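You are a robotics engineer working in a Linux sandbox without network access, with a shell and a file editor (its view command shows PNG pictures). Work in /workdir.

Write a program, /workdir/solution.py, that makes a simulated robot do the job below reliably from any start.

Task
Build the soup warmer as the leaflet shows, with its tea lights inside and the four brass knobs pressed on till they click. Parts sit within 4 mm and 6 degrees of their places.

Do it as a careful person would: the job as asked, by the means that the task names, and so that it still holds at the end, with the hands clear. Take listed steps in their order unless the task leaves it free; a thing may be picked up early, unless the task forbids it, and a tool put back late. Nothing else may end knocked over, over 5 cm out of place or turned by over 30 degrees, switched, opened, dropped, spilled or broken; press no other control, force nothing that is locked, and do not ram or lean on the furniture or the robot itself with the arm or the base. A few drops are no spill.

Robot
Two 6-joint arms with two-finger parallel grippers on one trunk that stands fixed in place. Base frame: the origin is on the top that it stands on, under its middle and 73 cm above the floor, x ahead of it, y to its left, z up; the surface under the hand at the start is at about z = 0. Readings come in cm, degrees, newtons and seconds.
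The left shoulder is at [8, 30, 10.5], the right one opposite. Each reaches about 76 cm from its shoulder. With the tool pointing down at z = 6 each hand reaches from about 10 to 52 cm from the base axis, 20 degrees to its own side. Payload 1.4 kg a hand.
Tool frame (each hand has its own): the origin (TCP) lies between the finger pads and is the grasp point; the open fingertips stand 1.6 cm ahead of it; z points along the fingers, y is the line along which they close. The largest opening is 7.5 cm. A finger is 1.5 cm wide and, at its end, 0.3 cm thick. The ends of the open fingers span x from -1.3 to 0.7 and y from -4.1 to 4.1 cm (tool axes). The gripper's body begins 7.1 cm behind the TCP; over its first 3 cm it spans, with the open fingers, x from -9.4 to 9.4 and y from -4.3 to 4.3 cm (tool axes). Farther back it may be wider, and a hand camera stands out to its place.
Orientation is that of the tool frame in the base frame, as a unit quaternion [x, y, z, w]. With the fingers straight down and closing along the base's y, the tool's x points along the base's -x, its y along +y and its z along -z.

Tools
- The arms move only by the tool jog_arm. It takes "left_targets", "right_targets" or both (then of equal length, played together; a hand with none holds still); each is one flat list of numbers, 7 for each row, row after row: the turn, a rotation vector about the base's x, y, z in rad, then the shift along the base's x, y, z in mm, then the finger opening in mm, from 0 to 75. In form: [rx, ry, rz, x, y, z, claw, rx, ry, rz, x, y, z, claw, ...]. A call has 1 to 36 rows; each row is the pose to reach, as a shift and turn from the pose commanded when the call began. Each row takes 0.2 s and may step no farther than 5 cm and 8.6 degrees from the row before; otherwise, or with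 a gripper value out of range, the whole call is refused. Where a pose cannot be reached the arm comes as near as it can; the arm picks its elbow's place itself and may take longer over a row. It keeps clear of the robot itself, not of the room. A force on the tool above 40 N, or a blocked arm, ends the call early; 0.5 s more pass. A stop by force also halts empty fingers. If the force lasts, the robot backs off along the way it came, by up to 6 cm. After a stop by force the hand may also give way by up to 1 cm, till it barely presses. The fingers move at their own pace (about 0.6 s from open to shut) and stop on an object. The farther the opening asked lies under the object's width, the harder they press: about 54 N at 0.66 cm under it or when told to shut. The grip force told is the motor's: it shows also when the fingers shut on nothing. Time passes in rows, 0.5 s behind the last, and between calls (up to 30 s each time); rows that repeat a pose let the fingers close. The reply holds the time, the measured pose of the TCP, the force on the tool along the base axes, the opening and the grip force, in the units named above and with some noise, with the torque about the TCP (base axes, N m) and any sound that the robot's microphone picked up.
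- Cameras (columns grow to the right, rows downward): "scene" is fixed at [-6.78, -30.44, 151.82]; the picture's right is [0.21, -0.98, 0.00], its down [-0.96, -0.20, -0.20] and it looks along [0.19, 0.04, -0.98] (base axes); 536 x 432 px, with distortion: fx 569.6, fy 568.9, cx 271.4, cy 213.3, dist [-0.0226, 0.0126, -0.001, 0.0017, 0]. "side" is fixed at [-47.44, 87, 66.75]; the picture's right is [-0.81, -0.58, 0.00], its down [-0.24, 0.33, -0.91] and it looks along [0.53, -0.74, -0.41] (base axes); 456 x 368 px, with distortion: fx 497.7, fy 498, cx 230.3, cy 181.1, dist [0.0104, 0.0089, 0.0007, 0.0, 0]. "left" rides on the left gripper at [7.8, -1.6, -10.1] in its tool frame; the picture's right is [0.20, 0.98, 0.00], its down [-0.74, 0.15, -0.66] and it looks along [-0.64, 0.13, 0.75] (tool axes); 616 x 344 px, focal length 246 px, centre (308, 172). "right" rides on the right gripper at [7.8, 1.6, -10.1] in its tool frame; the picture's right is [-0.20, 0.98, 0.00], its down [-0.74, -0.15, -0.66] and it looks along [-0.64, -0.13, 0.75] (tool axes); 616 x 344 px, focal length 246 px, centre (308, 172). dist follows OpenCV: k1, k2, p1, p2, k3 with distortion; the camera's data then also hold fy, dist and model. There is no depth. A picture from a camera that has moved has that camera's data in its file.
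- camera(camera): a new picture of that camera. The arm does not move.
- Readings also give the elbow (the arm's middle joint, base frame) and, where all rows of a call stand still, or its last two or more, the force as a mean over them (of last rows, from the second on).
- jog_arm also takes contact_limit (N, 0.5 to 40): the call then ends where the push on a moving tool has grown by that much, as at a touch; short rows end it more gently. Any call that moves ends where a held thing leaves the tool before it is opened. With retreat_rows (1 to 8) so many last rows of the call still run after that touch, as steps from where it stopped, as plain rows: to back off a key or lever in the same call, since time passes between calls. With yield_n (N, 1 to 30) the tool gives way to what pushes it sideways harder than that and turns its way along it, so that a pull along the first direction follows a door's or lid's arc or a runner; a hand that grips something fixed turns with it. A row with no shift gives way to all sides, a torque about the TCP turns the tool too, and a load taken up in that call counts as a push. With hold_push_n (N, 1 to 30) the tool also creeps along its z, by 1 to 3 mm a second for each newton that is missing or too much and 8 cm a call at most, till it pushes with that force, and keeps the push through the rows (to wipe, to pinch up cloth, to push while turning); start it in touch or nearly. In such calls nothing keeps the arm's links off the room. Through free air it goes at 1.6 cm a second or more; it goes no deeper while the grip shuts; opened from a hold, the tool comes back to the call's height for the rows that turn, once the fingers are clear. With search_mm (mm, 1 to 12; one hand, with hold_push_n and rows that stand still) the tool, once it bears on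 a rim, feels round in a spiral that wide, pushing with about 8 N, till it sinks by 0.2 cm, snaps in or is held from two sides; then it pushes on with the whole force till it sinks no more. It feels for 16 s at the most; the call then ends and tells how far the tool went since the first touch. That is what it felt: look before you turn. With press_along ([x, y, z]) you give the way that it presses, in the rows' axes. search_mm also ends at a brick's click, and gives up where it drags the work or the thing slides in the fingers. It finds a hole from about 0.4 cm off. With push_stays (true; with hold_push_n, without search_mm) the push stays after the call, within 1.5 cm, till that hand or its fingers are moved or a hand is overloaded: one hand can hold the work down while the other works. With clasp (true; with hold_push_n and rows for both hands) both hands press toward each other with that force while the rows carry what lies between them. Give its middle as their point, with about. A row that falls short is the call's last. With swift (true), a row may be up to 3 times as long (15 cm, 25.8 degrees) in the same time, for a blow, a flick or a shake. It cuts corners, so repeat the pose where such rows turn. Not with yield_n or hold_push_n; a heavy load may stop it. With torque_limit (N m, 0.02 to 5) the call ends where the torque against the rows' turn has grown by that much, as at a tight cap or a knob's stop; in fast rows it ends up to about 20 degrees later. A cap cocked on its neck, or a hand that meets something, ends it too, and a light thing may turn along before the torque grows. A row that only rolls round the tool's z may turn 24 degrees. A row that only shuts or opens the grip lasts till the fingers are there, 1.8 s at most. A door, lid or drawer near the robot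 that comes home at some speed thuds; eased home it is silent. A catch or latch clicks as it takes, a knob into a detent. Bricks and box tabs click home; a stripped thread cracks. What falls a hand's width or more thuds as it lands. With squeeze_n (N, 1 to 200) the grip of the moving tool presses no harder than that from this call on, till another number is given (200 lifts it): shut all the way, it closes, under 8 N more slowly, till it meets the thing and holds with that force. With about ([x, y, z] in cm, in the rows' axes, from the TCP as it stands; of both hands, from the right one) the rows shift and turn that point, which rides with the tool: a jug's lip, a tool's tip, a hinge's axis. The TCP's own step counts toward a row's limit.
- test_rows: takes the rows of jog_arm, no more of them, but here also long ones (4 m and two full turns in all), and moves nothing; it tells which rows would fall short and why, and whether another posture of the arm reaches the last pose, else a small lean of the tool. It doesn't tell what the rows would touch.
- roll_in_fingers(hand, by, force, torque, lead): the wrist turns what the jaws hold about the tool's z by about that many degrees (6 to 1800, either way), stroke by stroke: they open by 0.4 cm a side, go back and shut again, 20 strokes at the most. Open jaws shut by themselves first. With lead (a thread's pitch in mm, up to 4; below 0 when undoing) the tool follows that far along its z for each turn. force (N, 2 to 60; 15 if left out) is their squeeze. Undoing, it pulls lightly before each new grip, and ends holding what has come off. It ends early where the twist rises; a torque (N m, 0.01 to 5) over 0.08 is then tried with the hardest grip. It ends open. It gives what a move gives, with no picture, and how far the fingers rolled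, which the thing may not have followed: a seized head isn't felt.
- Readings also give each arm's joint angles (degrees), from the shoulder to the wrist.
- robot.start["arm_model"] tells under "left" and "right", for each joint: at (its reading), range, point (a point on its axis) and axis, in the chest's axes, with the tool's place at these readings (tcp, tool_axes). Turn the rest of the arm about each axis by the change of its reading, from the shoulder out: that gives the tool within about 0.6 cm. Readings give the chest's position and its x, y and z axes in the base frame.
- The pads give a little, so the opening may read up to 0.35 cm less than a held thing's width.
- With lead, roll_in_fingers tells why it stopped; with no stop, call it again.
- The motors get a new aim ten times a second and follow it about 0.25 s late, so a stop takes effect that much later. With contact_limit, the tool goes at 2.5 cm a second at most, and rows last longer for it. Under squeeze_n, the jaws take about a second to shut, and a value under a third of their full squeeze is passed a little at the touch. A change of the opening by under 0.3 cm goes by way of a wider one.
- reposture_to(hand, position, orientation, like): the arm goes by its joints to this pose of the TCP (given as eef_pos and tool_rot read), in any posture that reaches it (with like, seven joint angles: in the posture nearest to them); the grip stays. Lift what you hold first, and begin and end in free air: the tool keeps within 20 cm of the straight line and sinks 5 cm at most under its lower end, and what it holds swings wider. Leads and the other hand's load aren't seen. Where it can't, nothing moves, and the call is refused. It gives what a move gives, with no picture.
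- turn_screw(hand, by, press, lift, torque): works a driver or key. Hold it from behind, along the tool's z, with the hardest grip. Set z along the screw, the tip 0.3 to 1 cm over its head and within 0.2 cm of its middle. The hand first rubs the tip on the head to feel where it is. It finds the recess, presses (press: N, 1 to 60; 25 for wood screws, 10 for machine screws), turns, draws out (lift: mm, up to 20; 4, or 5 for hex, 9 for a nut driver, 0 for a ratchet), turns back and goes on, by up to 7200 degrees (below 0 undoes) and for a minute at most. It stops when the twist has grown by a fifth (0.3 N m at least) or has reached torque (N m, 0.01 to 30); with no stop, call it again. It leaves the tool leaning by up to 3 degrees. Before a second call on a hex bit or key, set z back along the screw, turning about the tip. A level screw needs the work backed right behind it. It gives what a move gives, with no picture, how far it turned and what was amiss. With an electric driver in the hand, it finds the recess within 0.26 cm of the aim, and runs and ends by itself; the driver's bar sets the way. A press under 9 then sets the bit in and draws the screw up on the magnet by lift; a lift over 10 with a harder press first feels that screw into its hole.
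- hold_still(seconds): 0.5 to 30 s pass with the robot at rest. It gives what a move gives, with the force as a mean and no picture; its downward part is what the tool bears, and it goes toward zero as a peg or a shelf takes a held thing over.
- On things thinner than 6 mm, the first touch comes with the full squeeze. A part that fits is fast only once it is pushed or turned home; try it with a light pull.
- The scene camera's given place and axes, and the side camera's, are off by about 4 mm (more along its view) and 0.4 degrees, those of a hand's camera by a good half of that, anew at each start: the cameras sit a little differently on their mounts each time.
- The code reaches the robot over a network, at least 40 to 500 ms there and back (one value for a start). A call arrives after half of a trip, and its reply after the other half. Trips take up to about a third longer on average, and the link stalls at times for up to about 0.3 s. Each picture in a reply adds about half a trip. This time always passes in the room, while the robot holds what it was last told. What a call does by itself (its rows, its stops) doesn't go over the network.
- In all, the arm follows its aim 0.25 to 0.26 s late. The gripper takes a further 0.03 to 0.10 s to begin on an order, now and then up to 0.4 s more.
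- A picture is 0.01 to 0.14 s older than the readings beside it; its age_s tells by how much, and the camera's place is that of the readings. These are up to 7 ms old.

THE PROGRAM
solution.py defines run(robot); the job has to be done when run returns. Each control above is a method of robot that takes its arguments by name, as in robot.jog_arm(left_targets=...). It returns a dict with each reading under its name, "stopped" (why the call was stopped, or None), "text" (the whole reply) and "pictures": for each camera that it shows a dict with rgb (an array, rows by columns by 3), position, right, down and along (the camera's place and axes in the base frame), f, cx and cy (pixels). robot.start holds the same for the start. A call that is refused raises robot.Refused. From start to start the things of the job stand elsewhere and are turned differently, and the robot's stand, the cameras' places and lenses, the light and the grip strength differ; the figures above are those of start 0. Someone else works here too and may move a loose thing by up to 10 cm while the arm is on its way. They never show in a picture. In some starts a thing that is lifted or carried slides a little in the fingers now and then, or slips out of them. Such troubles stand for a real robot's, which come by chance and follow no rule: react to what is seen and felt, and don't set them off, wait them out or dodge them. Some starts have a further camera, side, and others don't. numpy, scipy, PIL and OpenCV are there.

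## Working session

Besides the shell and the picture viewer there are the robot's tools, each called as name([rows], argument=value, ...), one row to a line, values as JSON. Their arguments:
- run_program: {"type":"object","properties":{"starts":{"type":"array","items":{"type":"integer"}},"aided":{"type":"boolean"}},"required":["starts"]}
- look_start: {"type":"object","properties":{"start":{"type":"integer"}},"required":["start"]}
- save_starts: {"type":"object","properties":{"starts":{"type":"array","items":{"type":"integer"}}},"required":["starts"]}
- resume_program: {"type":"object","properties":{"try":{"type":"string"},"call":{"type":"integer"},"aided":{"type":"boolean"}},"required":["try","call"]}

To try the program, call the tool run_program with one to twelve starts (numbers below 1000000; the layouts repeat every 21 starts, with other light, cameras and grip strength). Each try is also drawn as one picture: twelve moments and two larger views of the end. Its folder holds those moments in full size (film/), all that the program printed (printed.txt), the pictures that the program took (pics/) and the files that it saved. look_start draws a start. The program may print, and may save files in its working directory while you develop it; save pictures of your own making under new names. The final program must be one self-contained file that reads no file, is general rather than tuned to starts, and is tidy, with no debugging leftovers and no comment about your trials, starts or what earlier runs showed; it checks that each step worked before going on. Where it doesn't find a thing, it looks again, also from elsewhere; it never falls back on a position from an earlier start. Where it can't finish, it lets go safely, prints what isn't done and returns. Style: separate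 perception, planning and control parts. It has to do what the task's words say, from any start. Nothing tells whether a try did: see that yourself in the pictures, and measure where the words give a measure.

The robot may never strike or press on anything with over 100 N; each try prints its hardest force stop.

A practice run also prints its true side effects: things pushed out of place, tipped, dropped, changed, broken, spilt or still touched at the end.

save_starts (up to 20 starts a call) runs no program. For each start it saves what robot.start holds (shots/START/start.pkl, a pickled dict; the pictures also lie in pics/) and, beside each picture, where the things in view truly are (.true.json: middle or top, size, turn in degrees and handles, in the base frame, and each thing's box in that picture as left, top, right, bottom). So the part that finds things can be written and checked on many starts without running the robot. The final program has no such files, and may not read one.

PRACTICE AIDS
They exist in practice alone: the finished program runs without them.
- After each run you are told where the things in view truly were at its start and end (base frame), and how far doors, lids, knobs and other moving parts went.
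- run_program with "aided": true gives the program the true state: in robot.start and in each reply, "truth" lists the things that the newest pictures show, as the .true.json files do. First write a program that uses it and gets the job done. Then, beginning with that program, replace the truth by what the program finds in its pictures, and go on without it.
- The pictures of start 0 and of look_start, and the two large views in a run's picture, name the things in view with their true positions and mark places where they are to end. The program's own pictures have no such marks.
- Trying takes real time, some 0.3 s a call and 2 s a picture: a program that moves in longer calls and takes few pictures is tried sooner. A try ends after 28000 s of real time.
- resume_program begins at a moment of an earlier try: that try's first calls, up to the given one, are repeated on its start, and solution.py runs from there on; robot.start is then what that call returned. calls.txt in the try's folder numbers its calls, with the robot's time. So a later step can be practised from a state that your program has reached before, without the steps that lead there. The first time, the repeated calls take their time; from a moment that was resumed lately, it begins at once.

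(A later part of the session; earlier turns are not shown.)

```bash
cd /workdir; cat > tab.py <<'E'
import json,glob,pickle,sys
def truth(s):
    out=[]
    for f in glob.glob(f'shots/{s}/pics/*.true.json'):
        for t in json.load(open(f))['things']:
            if not any(t['name']==o['name'] and t['centre']==o['centre'] for o in out): out.append(t)
    return out
if __name__=='__main__':
  for s in range(int(sys.argv[1]),int(sys.argv[2])):
    T=truth(s); d=pickle.load(open(f'shots/{s}/start.pkl','rb'))
    print('---',s,list(d['pictures']), d['chest position'])
    for n in ['warmer base','warmer grate','long flower tile','short flower tile','candle cup','tea light','brass corner knob']:
        print('  ',n[:12].ljust(12),' '.join(f"({t['centre'][0]:.0f},{t['centre'][1]:.0f},{t['centre'][2]}"+(f" y{t['yaw']:.0f}" if 'warmer' in n or 'tile' in n or t['tilt'] else '')+(f" T{t['tilt']}" if t['tilt'] else '')+")" for t in T if t['name']==n))
E
python3 tab.py 0 23
```

```text
--- 0 ['scene', 'right', 'left', 'side'] [-0.0, -0.02, 10.52]
   warmer base  (35,-21,4.8 y117)
   warmer grate (39,10,2.4 y-90)
   long flower  (44,-50,3.7 y-90) (39,-50,3.7 y-90)
   short flower (33,-44,3.7 y-90) (33,-57,3.7 y-90)
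   candle cup   (3,11,0.9) (12,-3,0.9) (13,5,0.9)
   tea light    (28,6,1.8) (18,-27,0.9) (26,24,1.8)
   brass corner (21,-69,1.1 y-4 T90) (10,-42,0.9) (50,-46,0.9) (30,-63,1.8)
--- 1 ['scene', 'right', 'left', 'side'] [-0.0, -0.0, 10.51]
   warmer base  (38,20,4.8 y-90)
   warmer grate (39,50,2.4 y-90)
   long flower  (44,-10,3.7 y-90) (39,-10,3.7 y-90)
   short flower (33,-4,3.7 y-90) (33,-17,3.7 y-90)
   candle cup   (6,60,0.9) (14,25,0.9) (21,49,1.8)
   tea light    (12,46,0.9) (17,68,0.9) (19,17,0.9)
   brass corner (44,6,0.9 y-151 T180) (58,-11,0.9) (8,-0,0.9) (32,-26,1.3 y128 T33)
--- 2 ['scene', 'right', 'left', 'side'] [0.03, -0.02, 10.52]
   warmer base  (32,2,4.8 y-87)
   warmer grate (39,30,2.4 y-90)
   long flower  (44,-30,3.7 y-90) (39,-30,3.7 y-90)
   short flower (33,-24,3.7 y-90) (33,-37,3.7 y-90)
   candle cup   (22,40,1.8) (36,51,0.9) (19,22,1.8)
   tea light    (25,33,1.8) (9,13,0.9) (16,-9,0.9)
   brass corner (42,-17,1.8) (19,8,0.9) (16,-1,0.9) (20,-46,1.3 y-170 T31)
--- 3 ['scene', 'right', 'left', 'side'] [-0.0, -0.01, 10.49]
   warmer base  (37,21,4.8 y-74)
   warmer grate (39,50,2.4 y-90)
   long flower  (42,-9,3.7 y-91) (37,-9,3.7 y-91)
   short flower (32,-2,3.7 y-91) (31,-16,3.7 y-91)
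   candle cup   (12,42,0.9) (21,14,0.9) (20,69,0.9)
   tea light    (27,50,1.8) (6,48,0.9) (30,70,0.9)
   brass corner (22,-30,0.9) (58,-3,0.9) (51,-11,0.9) (28,-2,1.8)
--- 4 ['scene', 'right', 'left', 'side'] [-0.0, -0.02, 10.49]
   warmer base  (33,-10,4.8 y-90)
   warmer grate (39,20,2.4 y-90)
   long flower  (44,-40,3.7 y-90) (39,-40,3.7 y-90)
   short flower (33,-34,3.7 y-90) (33,-47,3.7 y-90)
   candle cup   (12,18,0.9) (21,2,0.9) (25,29,1.8)
   tea light    (23,20,1.8) (35,36,1.3 y-57 T17) (31,5,1.3 y90 T17)
   brass corner (14,-12,0.9) (15,-53,0.9 y-102 T180) (32,-56,1.3 y118 T33) (42,-26,1.3 y-54 T32)
--- 5 ['scene', 'right', 'left', 'side'] [-0.02, 0.0, 10.5]
   warmer base  (33,-22,4.8 y6)
   warmer grate (39,10,2.4 y-90)
   long flower  (43,-50,3.7 y-93) (37,-50,3.7 y-93)
   short flower (32,-43,3.7 y-93) (31,-56,3.7 y-93)
   candle cup   (26,18,1.8) (21,3,1.8) (10,1,0.9)
   tea light    (16,-7,0.9) (16,-16,0.9) (15,16,0.9)
   brass corner (24,-59,1.8) (32,-68,0.9) (17,-27,0.9) (12,-50,0.9)
--- 6 ['scene', 'right', 'left', 'side'] [0.0, -0.01, 10.49]
   warmer base  (25,-10,4.8 y-168)
   warmer grate (38,20,2.4 y-91)
   long flower  (44,-40,3.7 y-90) (39,-40,3.7 y-90)
   short flower (33,-34,3.7 y-90) (33,-47,3.7 y-90)
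   candle cup   (20,41,0.9) (1,12,0.9) (38,41,0.9)
   tea light    (25,5,1.5 y142 T24) (19,17,1.8) (21,23,1.8)
   brass corner (21,-47,1.8) (29,-28,1.8) (16,-25,0.9) (20,-59,0.9)
--- 7 ['scene', 'right', 'left', 'side'] [-0.01, 0.01, 10.5]
   warmer base  (29,-14,4.8 y-82)
   warmer grate (34,16,2.4 y-90)
   long flower  (39,-46,3.7 y-90) (34,-46,3.7 y-90)
   short flower (28,-39,3.7 y-90) (28,-52,3.7 y-90)
   candle cup   (31,36,0.9) (5,-10,0.9) (16,5,1.8)
   tea light    (15,-11,0.9) (23,30,1.4 y-19 T21) (4,14,0.9)
   brass corner (27,-67,0.9) (13,-22,0.9) (34,-26,1.1 y-175 T90) (13,-61,0.9)
--- 8 ['scene', 'right', 'left', 'side'] [0.01, 0.01, 10.51]
   warmer base  (34,-5,4.8 y-89)
   warmer grate (34,26,2.4 y-90)
   long flower  (39,-36,3.7 y-90) (34,-36,3.7 y-90)
   short flower (28,-29,3.7 y-90) (28,-42,3.7 y-90)
   candle cup   (20,5,0.9) (20,46,0.9) (22,-11,0.9)
   tea light    (-0,11,0.9) (7,10,0.9) (39,10,0.9)
   brass corner (43,-34,1.3 y131 T32) (14,-25,1.8) (20,-53,0.9 y-24 T180) (9,-43,1.1 y-93 T87)
--- 9 ['scene', 'right', 'left', 'side'] [-0.0, -0.0, 10.5]
   warmer base  (34,-0,4.8 y-88)
   warmer grate (39,30,2.4 y-90)
   long flower  (44,-30,3.7 y-90) (39,-30,3.7 y-90)
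   short flower (33,-24,3.7 y-90) (33,-37,3.7 y-90)
   candle cup   (28,40,1.8) (28,30,1.8) (19,-3,0.9)
   tea light    (22,5,0.9) (18,34,1.4 y179 T18) (17,17,1.3 y171 T15)
   brass corner (24,-13,0.9 y-70 T180) (52,-25,0.9) (12,6,0.9) (14,-25,0.9)
--- 10 ['scene', 'right', 'left', 'side'] [0.01, 0.01, 10.5]
   warmer base  (33,20,4.8 y-90)
   warmer grate (39,50,2.4 y-90)
   long flower  (41,-13,3.7 y-93) (36,-12,3.7 y-93)
   short flower (30,-5,3.7 y-93) (30,-19,3.7 y-93)
   candle cup   (28,47,1.8) (11,46,0.9) (16,19,0.9)
   tea light    (36,72,0.9) (22,30,0.9) (7,65,0.9)
   brass corner (44,23,0.9) (23,4,0.9) (45,13,0.9) (19,10,0.9)
--- 11 ['scene', 'right', 'left', 'side'] [-0.0, -0.01, 10.51]
   warmer base  (30,-5,4.8 y-94)
   warmer grate (38,29,2.4 y-90)
   long flower  (44,-36,3.7 y-90) (39,-36,3.7 y-90)
   short flower (33,-29,3.7 y-90) (33,-42,3.7 y-90)
   candle cup   (3,14,0.9) (20,45,1.4 y20 T14) (9,-5,0.9)
   tea light    (42,7,0.9) (20,35,1.8) (18,20,1.6 y-174 T30)
   brass corner (17,-4,0.9) (41,-15,0.9) (14,-31,0.9) (25,-49,1.8)
--- 12 ['scene', 'right', 'left', 'side'] [-0.0, -0.0, 10.5]
   warmer base  (35,18,4.8 y-93)
   warmer grate (39,50,2.4 y-90)
   long flower  (44,-10,3.7 y-89) (38,-10,3.7 y-89)
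   short flower (33,-4,3.7 y-89) (33,-17,3.7 y-89)
   candle cup   (29,72,0.9) (14,53,0.9) (17,29,0.9)
   tea light    (25,40,1.8) (12,44,0.9) (12,14,0.9)
   brass corner (9,-7,0.9) (14,3,0.9) (28,-15,1.8) (14,-7,0.9)
--- 13 ['scene', 'right', 'left', 'side'] [0.0, 0.01, 10.51]
   warmer base  (36,-21,4.8 y-100)
   warmer grate (39,10,2.4 y-90)
   long flower  (44,-50,3.7 y-90) (39,-50,3.7 y-90)
   short flower (33,-44,3.7 y-90) (33,-57,3.7 y-90)
   candle cup   (20,-16,0.9) (28,10,1.8) (26,-3,1.8)
   tea light    (22,25,1.6 y-61 T28) (9,1,0.9) (10,11,0.9)
   brass corner (26,-63,1.8) (32,-66,1.3 y23 T29) (58,-48,0.9) (21,-63,1.8)
--- 14 ['scene', 'right', 'left', 'side'] [-0.0, -0.01, 10.5]
   warmer base  (36,23,4.8 y-92)
   warmer grate (39,50,2.4 y-90)
   long flower  (43,-9,3.7 y-92) (38,-9,3.7 y-92)
   short flower (32,-2,3.7 y-92) (32,-16,3.7 y-92)
   candle cup   (27,65,1.7 y-84 T24) (28,50,1.8) (24,41,1.8)
   tea light    (22,63,1.8) (7,49,0.9) (17,24,0.9)
   brass corner (35,4,1.8) (22,13,0.9) (30,-25,1.1 y1 T88) (22,-31,0.9)
--- 15 ['scene', 'right', 'left', 'side'] [-0.01, -0.0, 10.5]
   warmer base  (32,8,4.8 y-87)
   warmer grate (38,39,2.4 y-89)
   long flower  (44,-20,3.7 y-90) (39,-20,3.7 y-90)
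   short flower (33,-14,3.7 y-90) (33,-27,3.7 y-90)
   candle cup   (19,45,1.8) (44,20,0.9) (19,26,1.8)
   tea light    (24,56,0.9) (19,16,0.9) (19,1,0.9)
   brass corner (12,-11,0.9) (52,-18,0.9) (18,-19,1.3 y-15 T34) (45,-5,1.3 y59 T29)
--- 16 ['scene', 'right', 'left', 'side'] [-0.01, -0.0, 10.49]
   warmer base  (27,20,4.8 y-73)
   warmer grate (39,50,2.4 y-90)
   long flower  (43,-10,3.7 y-89) (38,-11,3.7 y-89)
   short flower (32,-4,3.7 y-89) (32,-18,3.7 y-89)
   candle cup   (25,54,1.8) (4,46,0.9) (6,63,0.9)
   tea light    (28,42,1.8) (32,66,1.3 y112 T17) (21,37,1.8)
   brass corner (12,17,0.9) (45,21,0.9) (9,6,0.9) (28,-10,1.8)
--- 17 ['scene', 'right', 'left', 'side'] [0.01, -0.0, 10.48]
   warmer base  (36,-9,4.8 y-101)
   warmer grate (39,20,2.4 y-90)
   long flower  (44,-40,3.7 y-90) (39,-40,3.7 y-90)
   short flower (33,-34,3.7 y-90) (33,-47,3.7 y-90)
   candle cup   (26,42,0.9) (22,10,1.8) (12,-3,0.9)
   tea light    (14,22,0.9) (38,41,0.9) (13,7,0.9)
   brass corner (60,-40,0.9) (29,-38,1.8) (14,-43,0.9) (38,-23,0.9 y120 T180)
--- 18 ['scene', 'right', 'left', 'side'] [0.02, -0.0, 10.51]
   warmer base  (30,14,4.8 y174)
   warmer grate (39,50,2.4 y-90)
   long flower  (44,-10,3.7 y-90) (39,-10,3.7 y-90)
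   short flower (33,-4,3.7 y-90) (33,-17,3.7 y-90)
   candle cup   (40,31,0.9) (6,53,0.9) (15,33,0.9)
   tea light    (23,55,1.8) (21,44,1.8) (14,45,0.9)
   brass corner (9,3,0.9) (21,26,0.9) (20,-22,1.8) (26,-7,1.8)
--- 19 ['scene', 'right', 'left', 'side'] [0.01, 0.01, 10.49]
   warmer base  (36,1,4.8 y74)
   warmer grate (39,30,2.4 y-90)
   long flower  (43,-30,3.7 y-92) (38,-30,3.7 y-92)
   short flower (32,-23,3.7 y-92) (32,-36,3.7 y-92)
   candle cup   (34,50,0.9) (18,-3,0.9) (20,6,0.9)
   tea light    (13,46,0.9) (12,14,0.9) (22,18,1.8)
   brass corner (23,-32,1.8) (16,-9,0.9) (6,-45,0.9) (27,-36,1.8)
--- 20 ['scene', 'right', 'left', 'side'] [-0.01, -0.0, 10.5]
   warmer base  (29,-21,4.8 y157)
   warmer grate (39,10,2.4 y-90)
   long flower  (44,-50,3.7 y-90) (39,-50,3.7 y-90)
   short flower (33,-44,3.7 y-90) (33,-57,3.7 y-90)
   candle cup   (21,30,0.9) (12,1,0.9) (26,0,1.8)
   tea light    (6,14,0.9) (44,-6,0.9) (23,11,1.8)
   brass corner (4,-47,0.9) (16,-33,1.1 y-148 T90) (26,-37,1.8) (13,-70,0.9)
--- 21 ['scene', 'right', 'left', 'side'] [-0.0, 0.02, 10.49]
   warmer base  (35,-21,4.8 y117)
   warmer grate (39,10,2.4 y-90)
   long flower  (44,-50,3.7 y-90) (39,-50,3.7 y-90)
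   short flower (33,-44,3.7 y-90) (33,-57,3.7 y-90)
   candle cup   (3,11,0.9) (12,-3,0.9) (13,5,0.9)
   tea light    (28,6,1.8) (18,-27,0.9) (26,24,1.8)
   brass corner (21,-69,1.1 y-4 T90) (10,-42,0.9) (50,-46,0.9) (30,-63,1.8)
--- 22 ['scene', 'right', 'left', 'side'] [0.01, 0.02, 10.5]
   warmer base  (38,20,4.8 y-90)
   warmer grate (39,50,2.4 y-90)
   long flower  (44,-10,3.7 y-90) (39,-10,3.7 y-90)
   short flower (33,-4,3.7 y-90) (33,-17,3.7 y-90)
   candle cup   (6,60,0.9) (14,25,0.9) (21,49,1.8)
   tea light    (12,46,0.9) (17,68,0.9) (19,17,0.9)
   brass corner (44,6,0.9 y-151 T180) (58,-11,0.9) (8,-0,0.9) (32,-26,1.3 y128 T33)
```

```bash
cd /workdir; cat > kin.py <<'E'
import numpy as np, pickle
from scipy.spatial.transform import Rotation as Rot
def rv(v): return Rot.from_rotvec(v).as_matrix()
class Chain:
    def __init__(s,m,chest=(0,0,10.5)):
        keep=[0,1,3,4,5,6]
        s.at=np.radians(np.array(m['at'])[keep]); s.rng=np.radians(np.array(m['range'])[keep])
        s.pt=np.array(m['point'])[keep]+chest; s.ax=np.array(m['axis'])[keep]; s.ax/=np.linalg.norm(s.ax,axis=1)[:,None]
        s.tcp=np.array(m['tcp'])+chest; s.R=Rot.from_matrix(np.array(m['tool_axes']).T).as_matrix()
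    def fk(s,q):
        R=np.eye(3); t=np.zeros(3); P=[];A=[]
        for i in range(6):
            p=R@s.pt[i]+t; a=R@s.ax[i]; P.append(p);A.append(a)
            D=rv(a*(q[i]-s.at[i])); R=D@R; t=D@(t-p)+p
        return R@s.tcp+t,R@s.R,np.array(P),np.array(A)
    def ik(s,p,R,q0):
        q=q0.copy()
        for it in range(60):
            c,Rc,P,A=s.fk(q)
            e=np.r_[p-c,20*Rot.from_matrix(R@Rc.T).as_rotvec()]
            if np.linalg.norm(e)<1e-3: break
            J=np.vstack([np.cross(A,c-P).T,20*A.T])
            dq=np.linalg.solve(J.T@J+0.3*np.eye(6),J.T@e)
            q=np.clip(q+dq*min(1,0.4/np.abs(dq).max()),s.rng[:,0],s.rng[:,1])
        return q,np.linalg.norm(e)
if __name__=='__main__':
    d=pickle.load(open('shots/2/start.pkl','rb'))
    c=Chain(d['arm_model']['left'])
    q0=np.radians([0,0,90,90,90,0]); p,R,P,A=c.fk(q0); print(np.round(P,2),np.round(A,3),p,R)
    c2=Chain(d['arm_model']['right']); p,R,P,A=c2.fk(q0); print(np.round(P,2),np.round(A,3),p,R)
    D=np.diag([-1.,1,-1])
    for tilt in [-45,-30,-15,0,15,30,45,60]:
      print('tilt',tilt)
      for z in [1,5,10,14,18,22,26,30]:
        ok=[r for r in range(0,76,1) if c.ik(np.array([6+r,30,z]),rv([0,-np.radians(tilt),0])@D,c.at)[1]<0.05]
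        print('  z',z,(ok[0],ok[-1],len(ok)) if ok else None,end=';')
      print()
E
python3 kin.py
cat > solution.py <<'E'
import numpy as np, cv2
from scipy.spatial.transform import Rotation as Rot
def rv(v): return Rot.from_rotvec(v).as_matrix()
D=np.diag([-1.,1,-1])
def run(robot):
    print([m for m in dir(robot) if not m.startswith('_')])
    print(robot.start.keys())
    r=robot.jog_arm(left_targets=[0,0,0,-20,0,30,75, 0,0,0,-40,0,60,75],right_targets=[0,0,0,-20,0,30,75, 0,0,0,-40,0,60,75])
    print(r['text']); print(r.keys(), r['pictures'].keys())
    def go(h,p,R):
        try:
            r=robot.reposture_to(hand=h,position=list(map(float,p)),orientation=list(map(float,Rot.from_matrix(R).as_quat())))
            print(r['text'])
        except robot.Refused as e: print('refused',e)
        r=robot.camera(camera=h); print(r['text'])
    go('left',[44,8,20],rv([0,0,-0.3])@rv([0,-0.35,0])@D)
    go('left',[48,8,18],rv([0,0,0])@rv([0,-0.35,0])@D)
    go('left',[48,-4,18],rv([0,0,0])@rv([0,-0.35,0])@D)
    go('left',[50,8,28],rv([0,0,0])@rv([0,-0.5,0])@D)
    go('left',[50,-4,28],rv([0,0,0])@rv([0,-0.5,0])@D)
    go('left',[30,2,16],D)
    go('left',[24,2,12],D)
    r=robot.camera(camera='side')
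    r=robot.camera(camera='scene')
    print(r['truth'])
E
```

```text
[[ 6.   30.    6.41]
 [ 8.   29.99 10.5 ]
 [ 8.   30.   36.9 ]
 [32.5  29.99 42.91]
 [36.45 30.   35.5 ]
 [32.49 30.   31.97]] [[ 0.  0. -1.]
 [ 0.  1.  0.]
 [ 0.  1.  0.]
 [ 0.  1.  0.]
 [ 1. -0.  0.]
 [-0. -0.  1.]] [28.10302077 29.99911808 18.87525136] [[-9.99999985e-01  4.54277028e-05  1.64694439e-04]
 [ 4.54412527e-05  9.99999996e-01  8.22702285e-05]
 [-1.64690700e-04  8.22777112e-05 -9.99999983e-01]]
[[  6.   -30.     6.41]
 [  8.   -30.    10.5 ]
 [  8.   -30.    36.91]
 [ 32.49 -30.    42.9 ]
 [ 36.45 -30.    35.5 ]
 [ 32.5  -29.99  31.97]] [[ 0.  0.  1.]
 [-0.  1.  0.]
 [-0.  1.  0.]
 [-0.  1.  0.]
 [-1. -0. -0.]
 [-0. -0. -1.]] [ 28.09647528 -29.99740277  18.87151425] [[-9.99999998e-01  1.23707192e-05 -6.63820074e-05]
 [ 1.23721945e-05  1.00000000e+00 -2.22238650e-05]
 [ 6.63817324e-05 -2.22246863e-05 -9.99999998e-01]]
tilt -45
  z 1 (0, 22, 23);  z 5 (0, 17, 18);  z 10 None;  z 14 None;  z 18 None;  z 22 None;  z 26 None;  z 30 None;
tilt -30
  z 1 (0, 30, 31);  z 5 (0, 26, 27);  z 10 (6, 14, 9);  z 14 None;  z 18 None;  z 22 None;  z 26 None;  z 30 None;
tilt -15
  z 1 (0, 39, 40);  z 5 (0, 36, 37);  z 10 (4, 29, 26);  z 14 None;  z 18 None;  z 22 None;  z 26 None;  z 30 None;
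tilt 0
  z 1 (0, 46, 47);  z 5 (0, 45, 46);  z 10 (4, 41, 38);  z 14 (9, 36, 28);  z 18 (21, 23, 3);  z 22 None;  z 26 None;  z 30 None;
tilt 15
  z 1 (1, 53, 53);  z 5 (2, 52, 51);  z 10 (4, 49, 46);  z 14 (6, 47, 42);  z 18 (10, 43, 34);  z 22 (17, 36, 20);  z 26 None;  z 30 None;
tilt 30
  z 1 (6, 60, 55);  z 5 (3, 58, 56);  z 10 (4, 56, 53);  z 14 (5, 54, 50);  z 18 (7, 51, 45);  z 22 (10, 48, 39);  z 26 (14, 44, 31);  z 30 (23, 35, 13);
tilt 45
  z 1 (13, 66, 54);  z 5 (11, 65, 55);  z 10 (7, 63, 57);  z 14 (4, 61, 58);  z 18 (5, 59, 55);  z 22 (6, 56, 51);  z 26 (8, 53, 46);  z 30 (11, 49, 39);
tilt 60
  z 1 (27, 71, 45);  z 5 (18, 71, 54);  z 10 (15, 69, 55);  z 14 (12, 68, 57);  z 18 (6, 66, 61);  z 22 (3, 64, 62);  z 26 (4, 61, 58);  z 30 (5, 58, 54);
```

run_program(starts=[2], aided=true)

```text
start 2: the program ran to its end; ended at 5 s after 17 calls; force stops 0; side effects: none; picture: runs/004_start2/film.png
truly, at the start (base frame, cm): warmer base middle [32.3, 2.2, 4.8], turned -87.0 degrees; candle cup middle [21.7, 40.4, 1.8], turned 83.0 degrees; tea light middle [25.4, 33.1, 1.8], turned 68.0 degrees; candle cup middle [36.2, 51.4, 0.9], turned -147.0 degrees; tea light middle [9.4, 13.3, 0.9], turned -9.0 degrees; candle cup middle [19.1, 22.5, 1.8], turned -32.0 degrees; tea light middle [16.5, -8.6, 0.9], turned -57.0 degrees; long flower tile middle [44.2, -30.5, 3.7], turned -90.0 degrees; long flower tile middle [38.8, -30.5, 3.7], turned -90.0 degrees; short flower tile middle [33.0, -23.7, 3.7], turned -90.0 degrees; short flower tile middle [33.0, -37.3, 3.7], turned -90.0 degrees; warmer grate middle [39.0, 30.5, 2.4], turned -90.0 degrees; brass corner knob middle [42.1, -17.1, 1.8], turned 78.0 degrees; brass corner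 knob middle [19.4, 8.4, 0.9], turned -148.0 degrees; brass corner knob middle [15.9, -1.3, 0.9], turned -15.0 degrees; brass corner knob middle [20.1, -45.7, 1.3], turned -170.0 degrees
truly, at the end (base frame, cm): warmer base middle [32.3, 2.2, 4.8], turned -87.0 degrees; candle cup middle [21.7, 40.4, 1.8], turned 83.0 degrees; tea light middle [25.4, 33.1, 1.8], turned 68.0 degrees; candle cup middle [36.2, 51.4, 0.9], turned -147.0 degrees; tea light middle [9.4, 13.3, 0.9], turned -9.0 degrees; candle cup middle [19.1, 22.5, 1.8], turned -32.0 degrees; tea light middle [16.5, -8.6, 0.9], turned -57.0 degrees; long flower tile middle [44.2, -30.5, 3.7], turned -90.0 degrees; long flower tile middle [38.8, -30.5, 3.7], turned -90.0 degrees; short flower tile middle [33.0, -23.7, 3.7], turned -90.0 degrees; short flower tile middle [33.0, -37.3, 3.7], turned -90.0 degrees; warmer grate middle [39.0, 30.5, 2.4], turned -90.0 degrees; brass corner knob middle [42.1, -17.1, 1.8], turned 78.0 degrees; brass corner knob middle [19.4, 8.4, 0.9], turned -148.0 degrees; brass corner knob middle [15.9, -1.3, 0.9], turned -15.0 degrees; brass corner knob middle [20.1, -45.7, 1.3], turned -170.0 degrees
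, 1.0, 0.003, -0.012]
right_force: [1.7, -0.1, 0.3]
right_ft_torque: [0.0, 0.01, 0.02]
right_grip_width: 7.49
right_finger_force: 0.1
right_joint angles: [0.5, 21.0, 0.0, 72.9, 87.5, 89.7, 0.4]
right_elbow: [17.54, -30.04, 35.25]
chest position: [0.03, -0.02, 10.52]
chest axes: [[1.0, 0.0, 0.0], [0.0, 1.0, 0.0], [0.0, 0.0, 1.0]]
taken
[{'name': 'warmer base', 'centre': [32.3, 2.2, 4.8], 'size': [23.0, 14.0, 9.6], 'yaw': -87.0, 'tilt': 0, 'foot_top_z': [0.0, 9.6]}, {'name': 'candle cup', 'centre': [21.7, 40.4, 1.8], 'size': [4.8, 4.8, 1.7], 'yaw': 83.0, 'tilt': 0, 'foot_top_z': [0.9, 2.6]}, {'name': 'tea light', 'centre': [25.4, 33.1, 1.8], 'size': [3.8, 3.8, 1.7], 'yaw': 68.0, 'tilt': 0, 'foot_top_z': [0.9, 2.6]}, {'name': 'candle cup', 'centre': [36.2, 51.4, 0.9], 'size': [4.8, 4.8, 1.7], 'yaw': -147.0, 'tilt': 0, 'foot_top_z': [0.0, 1.7]}, {'name': 'tea light', 'centre': [9.4, 13.3, 0.9], 'size': [3.8, 3.8, 1.7], 'yaw': -9.0, 'tilt': 0, 'foot_top_z': [0.0, 1.7]}, {'name': 'candle cup', 'centre': [19.1, 22.5, 1.8], 'size': [4.8, 4.8, 1.7], 'yaw': -32.0, 'tilt': 0, 'foot_top_z': [0.9, 2.6]}, {'name': 'tea light', 'centre': [16.5, -8.6, 0.9], 'size': [3.8, 3.8, 1.7], 'yaw': -57.0, 'tilt': 0, 'foot_top_z': [0.0, 1.7]}, {'name': 'long flower tile', 'centre': [44.2, -30.5, 3.7], 'size': [19.0, 0.5, 5.6], 'yaw': -90.0, 'tilt': 0, 'foot_top_z': [0.9, 6.5]}, {'name': 'long flower tile', 'centre': [38.8, -30.5, 3.7], 'size': [19.0, 0.5, 5.6], 'yaw': -90.0, 'tilt': 0, 'foot_top_z': [0.9, 6.5]}, {'name': 'short flower tile', 'centre': [33.0, -23.7, 3.7], 'size': [10.0, 0.5, 5.6], 'yaw': -90.0, 'tilt': 0, 'foot_top_z': [0.9, 6.5]}, {'name': 'short flower tile', 'centre': [33.0, -37.3, 3.7], 'size': [10.0, 0.5, 5.6], 'yaw': -90.0, 'tilt': 0, 'foot_top_z': [0.9, 6.5]}, {'name': 'warmer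 grate', 'centre': [39.0, 30.5, 2.4], 'size': [22.6, 13.6, 0.6], 'yaw': -90.0, 'tilt': 0, 'foot_top_z': [2.1, 2.7], 'handles': [[39.0, 28.5, 2.4]]}, {'name': 'brass corner knob', 'centre': [42.1, -17.1, 1.8], 'size': [2.2, 2.1, 1.8], 'yaw': 78.0, 'tilt': 0, 'foot_top_z': [0.9, 2.7]}, {'name': 'brass corner knob', 'centre': [19.4, 8.4, 0.9], 'size': [2.2, 2.1, 1.8], 'yaw': -148.0, 'tilt': 0, 'foot_top_z': [0.0, 1.8]}, {'name': 'brass corner knob', 'centre': [15.9, -1.3, 0.9], 'size': [2.2, 2.1, 1.8], 'yaw': -15.0, 'tilt': 0, 'foot_top_z': [0.0, 1.8]}, {'name': 'brass corner knob', 'centre': [20.1, -45.7, 1.3], 'size': [2.2, 2.1, 1.8], 'yaw': -170.0, 'tilt': 31, 'foot_top_z': [-0.1, 2.7]}]
```

```bash
cd /workdir/runs/004_start2; ls . pics film; cat calls.txt; grep -v -E "^(chest|right_|left_ft|left_elbow|left_grip|left_finger)" printed.txt | cut -c1-400 | head -90
```

```text
.:
calls.txt
film
film.png
pics
printed.txt
solution.py

film:
00_0s.png
01_0s.png
02_0s.png
03_4s.png
04_4s.png
05_4s.png
06_4s.png
07_4s.png
08_4s.png
09_5s.png
10_5s.png
11_5s.png

pics:
000_left.json
000_left.png
000_right.json
000_right.png
000_scene.json
000_scene.png
000_side.json
000_side.png
003_left.json
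003_left.png
005_left.json
005_left.png
007_left.json
007_left.png
009_left.json
009_left.png
011_left.json
011_left.png
013_left.json
013_left.png
015_left.json
015_left.png
016_side.json
016_side.png
017_scene.json
017_scene.png
1 1.0 s jog_arm
2 2.2 s reposture_to
3 2.2 s camera
4 2.4 s camera
5 2.5 s camera
6 2.7 s camera
7 2.8 s camera
8 3.0 s camera
9 4.3 s reposture_to
10 4.3 s camera
11 4.4 s camera
12 4.5 s camera
['Refused', 'start']
dict_keys(['stopped', 'text', 'time_s', 'left_eef_pos', 'left_tool_rot', 'left_force', 'left_ft_torque', 'left_grip_width', 'left_finger_force', 'left_joint angles', 'left_elbow', 'right_eef_pos', 'right_tool_rot', 'right_force', 'right_ft_torque', 'right_grip_width', 'right_finger_force', 'right_joint angles', 'right_elbow', 'chest position', 'chest axes', 'truth', 'pictures', 'arm_model'])
time_s: 1.0
left_eef_pos: [36.38, 29.7, 16.06]
left_tool_rot: [0.0, 1.0, -0.003, -0.011]
left_force: [2.6, 0.5, -0.2]
left_joint angles: [0.3, 18.8, 0.0, 74.7, 87.8, 89.6, 0.3]
left hand out of reach, approached as far as the arm can: row 2 (row 2: joint 4 at its end (1 is at the shoulder); short by 1.3 cm and 0.0 degrees)
right hand out of reach, approached as far as the arm can: row 2 (row 2: joint 4 at its end (1 is at the shoulder); short by 2.5 cm and 0.0 degrees)
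left joints allow a turn about the tool's z of: [120.0, -120.0]
right joints allow a turn about the tool's z of: [120.0, -120.0]
dict_keys(['stopped', 'text', 'time_s', 'left_eef_pos', 'left_tool_rot', 'left_force', 'left_ft_torque', 'left_grip_width', 'left_finger_force', 'left_joint angles', 'left_elbow', 'left hand out of reach, approached as far as the arm can', 'right_eef_pos', 'right_tool_rot', 'right_force', 'right_ft_torque', 'right_grip_width', 'right_finger_force', 'right_joint angles', 'right_elbow', 'right hand 
time_s: 2.2
left_eef_pos: [43.77, 7.87, 20.1]
left_tool_rot: [0.151, 0.973, -0.027, 0.172]
left_force: [7.1, -4.4, 4.5]
left_joint angles: [30.8, 37.2, 0.0, 36.5, 86.8, 94.4, 12.4]
taken
refused it found no way there; nothing moved
taken
refused it found no way there; nothing moved
taken
refused it found no way there; nothing moved
taken
refused it found no way there; nothing moved
taken
refused it found no way there; nothing moved
taken
time_s: 4.3
left_eef_pos: [24.13, 1.9, 11.91]
left_tool_rot: [0.001, 1.0, 0.002, 0.003]
left_force: [0.5, -1.5, 1.6]
left_joint angles: [51.5, 19.5, 0.0, 83.0, 77.5, 90.4, 51.4]
taken
[{'name': 'warmer base', 'centre': [32.3, 2.2, 4.8], 'size': [23.0, 14.0, 9.6], 'yaw': -87.0, 'tilt': 0, 'foot_top_z': [0.0, 9.6]}, {'name': 'candle cup', 'centre': [21.7, 40.4, 1.8], 'size': [4.8, 4.8, 1.7], 'yaw': 83.0, 'tilt': 0, 'foot_top_z': [0.9, 2.6]}, {'name': 'tea light', 'centre': [25.4, 33.1, 1.8], 'size': [3.8, 3.8, 1.7], 'yaw': 68.0, 'tilt': 0, 'foot_top_z': [0.9, 2.6]}, {'name': 'can
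```

```bash
cd /workdir; cat > mont.py <<'E'
import sys,cv2,numpy as np
# mont.py out cols scale files...
out,cols,sc=sys.argv[1],int(sys.argv[2]),float(sys.argv[3]); fs=sys.argv[4:]
ims=[]
for f in fs:
    opt=f.split('@'); im=cv2.imread(opt[0])
    for o in opt[1:]:
        if o=='r': im=im[::-1,::-1].copy()
        elif o[0]=='g': im=(255*(im/255.)**float(o[1:])).astype(np.uint8)
        else:
            x0,y0,x1,y1=map(int,o.split(',')); im=im[y0:y1,x0:x1]
    im=cv2.resize(im,None,fx=sc,fy=sc,interpolation=cv2.INTER_CUBIC if sc>1 else cv2.INTER_AREA)
    cv2.putText(im,opt[0].split('/')[-1][:-4][:24],(3,14),0,0.45,(0,255,0),1); ims.append(im)
H=max(i.shape[0] for i in ims);W=max(i.shape[1] for i in ims)
rows=(len(ims)+cols-1)//cols; M=np.zeros((rows*H,cols*W,3),np.uint8)
for k,i in enumerate(ims): M[k//cols*H:k//cols*H+i.shape[0],k%cols*W:k%cols*W+i.shape[1]]=i
cv2.imwrite(out,M)
E
P=runs/004_start2/pics; python3 mont.py v/a.png 1 2.2 $P/003_left.png@r $P/015_left.png@g0.6
```

```text
(no output)
```

View /workdir/v/a.png

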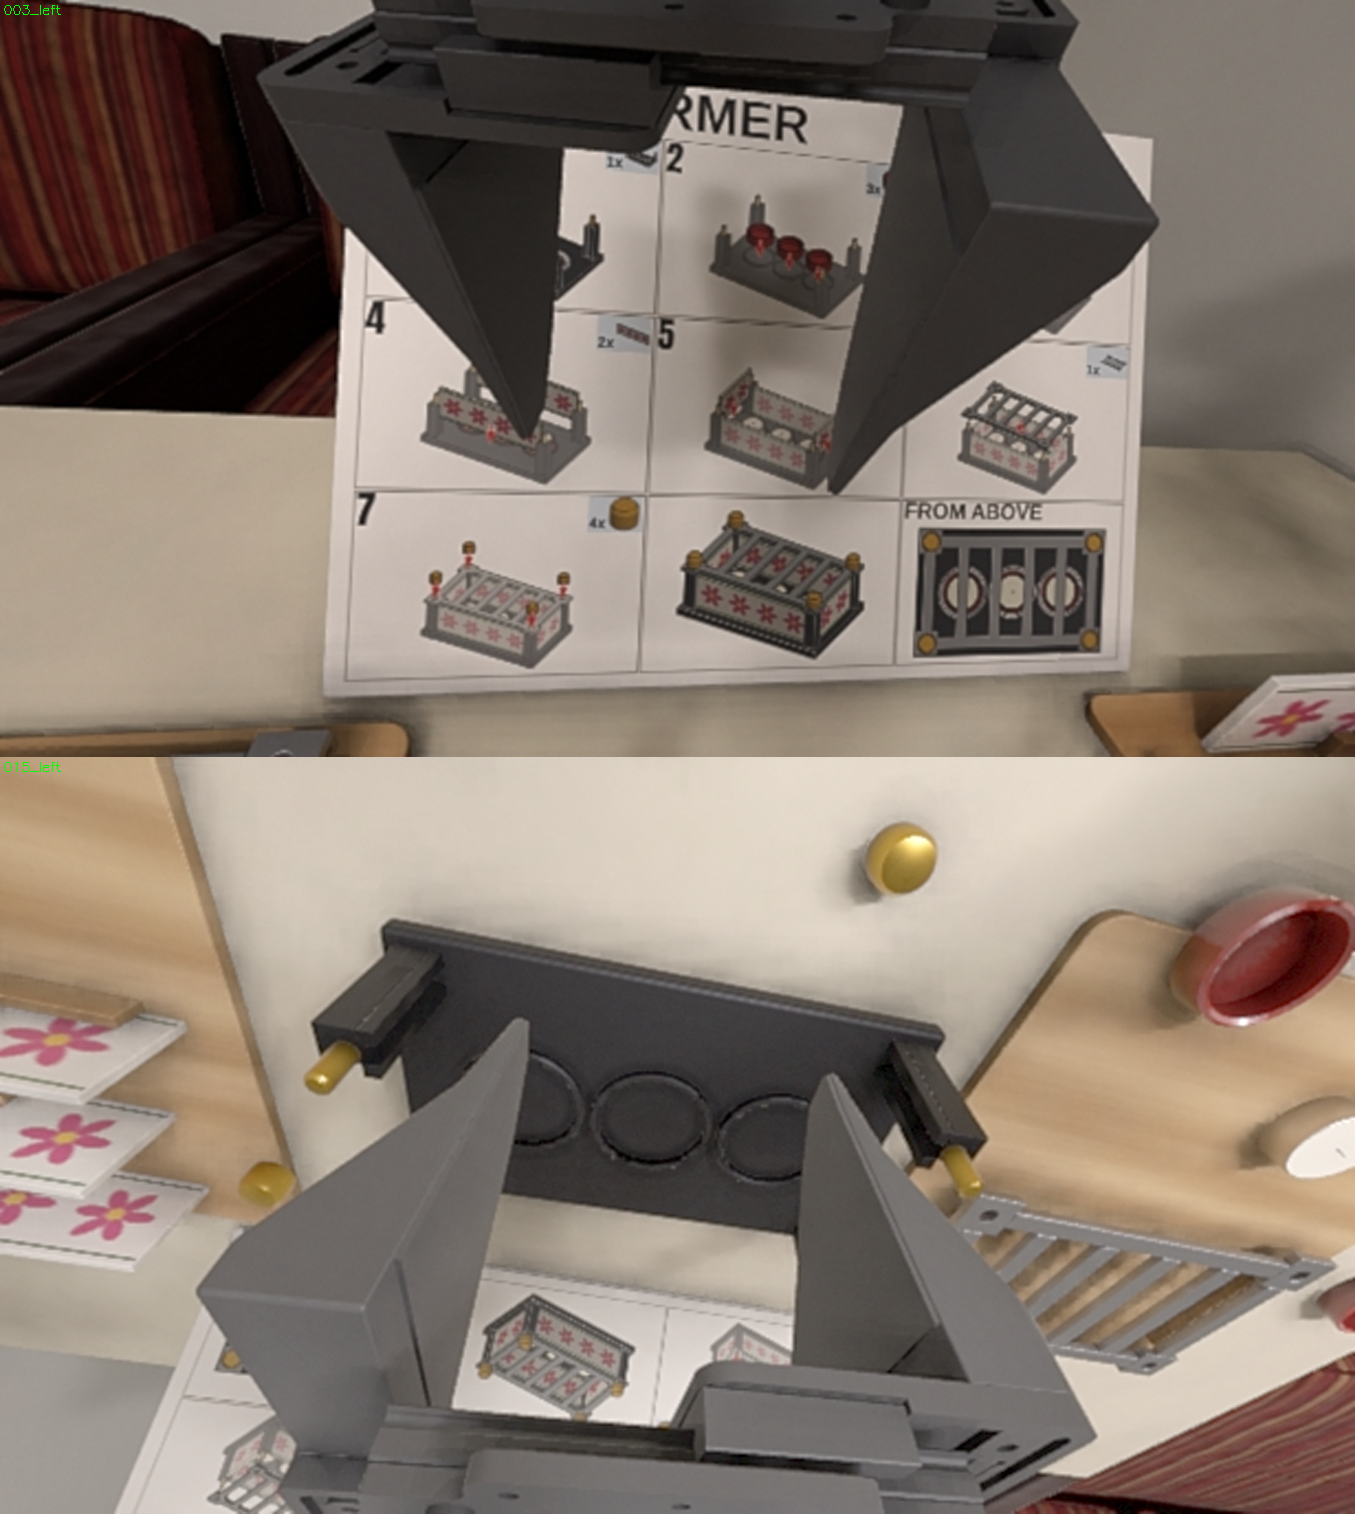

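```bash
cd /workdir; mkdir -p exp; cat > exp/lib0.py <<'E'
import numpy as np, cv2, pickle, time
from scipy.spatial.transform import Rotation as Rot
def rv(v): return Rot.from_rotvec(v).as_matrix()
def lg(R): return Rot.from_matrix(R).as_rotvec()
D=np.diag([-1.,1,-1])
def ori(h,p,roll=0): return rv([0,0,np.radians(h)])@rv([0,-np.radians(p),0])@rv([np.radians(roll),0,0])@D
np.set_printoptions(precision=2,suppress=True,linewidth=160)
class Bot:
    def __init__(s,robot):
        s.r=robot; s.last=robot.start; s.grip={'left':75,'right':75}; s.log=[]
    def pose(s,h): return np.array(s.last[h+'_eef_pos']),Rot.from_quat(s.last[h+'_tool_rot']).as_matrix()
    def rows(s,h,rows,**k):
        s.last=s.r.jog_arm(**{h+'_targets':[float(x) for r in rows for x in r]},**k)
        for l in s.last['text'].split('\n'):
            if 'reach' in l or 'stop' in l or 'sound' in l: print(l)
        if s.last['stopped']: print('STOP',s.last['stopped'])
        return s.last
    def go(s,h,p,R,grip=None,**k):
        if grip is not None: s.grip[h]=grip
        p0,R0=s.pose(h); d=np.array(p)-p0; w=lg(R@R0.T)
        n=max(1,int(np.ceil(max(np.linalg.norm(d)/3,np.linalg.norm(w)/0.13))))
        return s.rows(h,[np.r_[w*i/n,10*d*i/n,s.grip[h]] for i in range(1,n+1)],**k)
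    def pic(s,c):
        r=s.r.camera(camera=c); s.last=r; s.log.append({k:v for k,v in r.items() if k!='text'}); return r['pictures'][c]
    def save(s): pickle.dump(s.log,open('log.pkl','wb'))
E
cat exp/lib0.py > solution.py; cat >> solution.py <<'E'
def run(robot):
    b=Bot(robot); t=time.time()
    b.go('left',[34,30,15],ori(0,10)); b.go('right',[34,-30,15],ori(0,10))
    b.go('left',[26,20,14],ori(-30,10))
    # friction
    for ax in range(3):
        p0,R0=b.pose('left'); c=0
        for st in [1]*6+[-1]*9+[3,-3,3,-3]:
            d=np.zeros(3); d[ax]=st; c+=st
            r=b.rows('left',[np.r_[0,0,0,d,75]])
            p,R=b.pose('left'); print(ax,c,10*(p-p0),np.degrees(lg(R@R0.T)),r['left_force'],r['left_joint angles'])
    print('t',time.time()-t)
    # base views
    for p,h,pt in [([28,2,12],0,0),([33,2,12],0,0),([38,2,12],0,-3),([32,8,13],-90,0),([32,-2,13],-90,0),([38,-4,12],-50,0),([26.5,-3,12],-90,0),([26.5,12,12],-90,0),([26.5,13,12.5],-20,0),([26.5,12,12],0,20),([20,12,12],0,30)]:
        b.go('left',p,ori(h,pt)); b.pic('left')
    # grate, cup, light
    for p,h,pt in [([39,30,12],0,0),([34,30,8],0,0),([39,30,8],60,0),([25,37,8],20,0),([19,22,7],-30,0),([19.4,8.4,6],-50,0),([16,5,3],-50,35)]:
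        b.go('left',[p[0],p[1],12],ori(h,pt)); b.go('left',p,ori(h,pt)); b.pic('left'); b.go('left',[p[0],p[1],13],ori(h,pt))
    b.go('left',[25,20,15],ori(-30,10))
    for p,h,pt in [([30,-30,11],0,0),([36,-30,11],0,0),([38,-30,11],80,0),([36,-40,11],-50,0),([20,-45.7,7],-40,0)]:
        b.go('right',[p[0],p[1],12],ori(h,pt)); b.go('right',p,ori(h,pt)); b.pic('right'); b.go('right',[p[0],p[1],13],ori(h,pt))
    # look at each other
    b.go('right',[28,-22,18],ori(30,25)); b.go('right',[30,-16,26],ori(80,45))
    for p,h,pt,g in [([28,9,14],-90,0,75),([28,9,14],0,0,75),([28,9,14],0,0,0),([28,9,14],-90,0,0),([28,9,14],-140,0,40)]:
        b.go('left',p,ori(h,pt),g); b.go('left',p,ori(h,pt),g); b.pic('right'); b.pic('left')
    b.pic('side'); b.save()
    print('t',time.time()-t)
E
```

```text
(no output)
```

run_program(starts=[2], aided=true)

```text
start 2: the program crashed; ended at 49 s after 62 calls; force stops 0; side effects: none; picture: runs/005_start2/film.png
truly, at the start (base frame, cm): warmer base middle [32.3, 2.2, 4.8], turned -87.0 degrees; candle cup middle [21.7, 40.4, 1.8], turned 83.0 degrees; tea light middle [25.4, 33.1, 1.8], turned 68.0 degrees; candle cup middle [36.2, 51.4, 0.9], turned -147.0 degrees; tea light middle [9.4, 13.3, 0.9], turned -9.0 degrees; candle cup middle [19.1, 22.5, 1.8], turned -32.0 degrees; tea light middle [16.5, -8.6, 0.9], turned -57.0 degrees; long flower tile middle [44.2, -30.5, 3.7], turned -90.0 degrees; long flower tile middle [38.8, -30.5, 3.7], turned -90.0 degrees; short flower tile middle [33.0, -23.7, 3.7], turned -90.0 degrees; short flower tile middle [33.0, -37.3, 3.7], turned -90.0 degrees; warmer grate middle [39.0, 30.5, 2.4], turned -90.0 degrees; brass corner knob middle [42.1,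 -17.1, 1.8], turned 78.0 degrees; brass corner knob middle [19.4, 8.4, 0.9], turned -148.0 degrees; brass corner knob middle [15.9, -1.3, 0.9], turned -15.0 degrees; brass corner knob middle [20.1, -45.7, 1.3], turned -170.0 degrees
truly, at the end (base frame, cm): warmer base middle [32.3, 2.2, 4.8], turned -87.0 degrees; candle cup middle [21.7, 40.4, 1.8], turned 83.0 degrees; tea light middle [25.4, 33.1, 1.8], turned 68.0 degrees; candle cup middle [36.2, 51.4, 0.9], turned -147.0 degrees; tea light middle [9.4, 13.3, 0.9], turned -9.0 degrees; candle cup middle [19.1, 22.5, 1.8], turned -32.0 degrees; tea light middle [16.5, -8.6, 0.9], turned -57.0 degrees; long flower tile middle [44.2, -30.5, 3.7], turned -90.0 degrees; long flower tile middle [38.8, -30.5, 3.7], turned -90.0 degrees; short flower tile middle [33.0, -23.7, 3.7], turned -90.0 degrees; short flower tile middle [33.0, -37.3, 3.7], turned -90.0 degrees; warmer grate middle [39.0, 30.5, 2.4], turned -90.0 degrees; brass corner knob middle [42.1, -17.1, 1.8], turned 78.0 degrees; brass corner knob middle [19.4, 8.4, 0.9], turned -148.0 degrees; brass corner knob middle [15.9, -1.3, 0.9], turned -15.0 degrees; brass corner knob middle [20.1, -45.7, 1.3], turned -170.0 degrees
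.4, -10.8, 0.0, 110.0, 70.5, 89.6, -2.6]
2 3 [ 0.1 -0.6  2.4] [-0.13 -0.08 -0.12] [-0.6, 0.1, -0.8] [27.5, -10.8, 0.0, 109.8, 70.7, 89.6, -2.6]
2 4 [ 1.  -0.8  4.1] [-0.27 -0.16 -0.12] [-0.6, 0.8, -1.6] [27.5, -10.7, 0.0, 109.3, 70.9, 89.6, -2.6]
2 5 [ 0.1 -0.9  4.1] [-0.17 -0.19 -0.  ] [-2.0, 1.4, -2.0] [27.6, -10.7, 0.0, 109.3, 71.0, 89.6, -2.5]
2 6 [ 0.  -1.1  5.7] [-0.13 -0.08 -0.12] [-1.2, 0.1, -3.5] [27.6, -10.8, 0.0, 109.0, 71.3, 89.6, -2.5]
2 5 [ 0.  -1.3  5.5] [-0.13 -0.08 -0.12] [-0.8, 1.1, 0.0] [27.6, -10.7, 0.0, 109.0, 71.3, 89.6, -2.5]
2 4 [-0.3 -1.3  5.3] [-0.13 -0.08 -0.12] [0.4, -0.1, 0.8] [27.7, -10.7, 0.0, 109.1, 71.3, 89.6, -2.4]
2 3 [-0.1 -1.2  3.7] [-0.13 -0.08 -0.12] [1.5, 0.3, 1.2] [27.8, -10.7, 0.0, 109.4, 71.0, 89.6, -2.4]
2 2 [-0.1 -1.1  3.8] [-0.13 -0.08 -0.12] [1.2, 0.5, 1.2] [27.7, -10.7, 0.0, 109.4, 71.0, 89.6, -2.4]
2 1 [ 0.1 -0.9  2.7] [-0.13 -0.08 -0.12] [1.5, -0.1, 1.1] [27.6, -10.7, 0.0, 109.6, 70.8, 89.6, -2.4]
2 0 [-0.2 -1.5  1.8] [-0.13 -0.08 -0.12] [0.2, 0.2, 0.5] [27.7, -10.7, 0.0, 109.8, 70.6, 89.6, -2.4]
2 -1 [ 0.  -1.9  0.7] [-0.13 -0.08 -0.12] [-0.2, 0.4, 0.5] [27.8, -10.7, 0.0, 110.0, 70.3, 89.6, -2.4]
2 -2 [ 0.1 -1.7 -0.7] [-0.13 -0.08 -0.12] [-0.2, 0.4, 0.9] [27.8, -10.7, 0.0, 110.4, 70.0, 89.6, -2.4]
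2 -3 [ 0.1 -1.7 -1.3] [-0.13 -0.08 -0.12] [-0.4, 0.7, 0.9] [27.8, -10.7, 0.0, 110.6, 69.8, 89.6, -2.4]
2 0 [-0.2 -1.5 -1.2] [-0.13 -0.08 -0.12] [0.7, 1.0, -0.9] [27.7, -10.7, 0.0, 110.6, 69.9, 89.6, -2.4]
2 -3 [ 0.4 -2.3 -1.9] [-0.27 -0.16 -0.12] [3.2, -1.5, 1.1] [27.8, -10.7, 0.0, 110.7, 69.6, 89.6, -2.3]
2 0 [ 0.5 -1.3 -0.7] [-0.14 -0.08 -0.01] [-2.9, 0.1, -1.9] [27.6, -10.7, 0.0, 110.4, 70.0, 89.5, -2.3]
2 -3 [-0.2 -1.5 -2.3] [-0.1   0.03 -0.12] [2.1, -0.5, 1.6] [27.7, -10.7, 0.0, 110.8, 69.7, 89.6, -2.3]
t 54.67197895050049
Traceback (most recent call last):
  File "solution.py", line 40, in run
    b.go('left',p,ori(h,pt)); b.pic('left')
    ~~~~^^^^^^^^^^^^^^^^^^^^
  File "solution.py", line 20, in go
    p0,R0=s.pose(h); d=np.array(p)-p0; w=lg(R@R0.T)
          ~~~~~~^^^
  File "solution.py", line 11, in pose
    def pose(s,h): return np.array(s.last[h+'_eef_pos']),Rot.from_quat(s.last[h+'_tool_rot']).as_matrix()
                                   ~~~~~~^^^^^^^^^^^^^^
KeyError: 'left_eef_pos'
```

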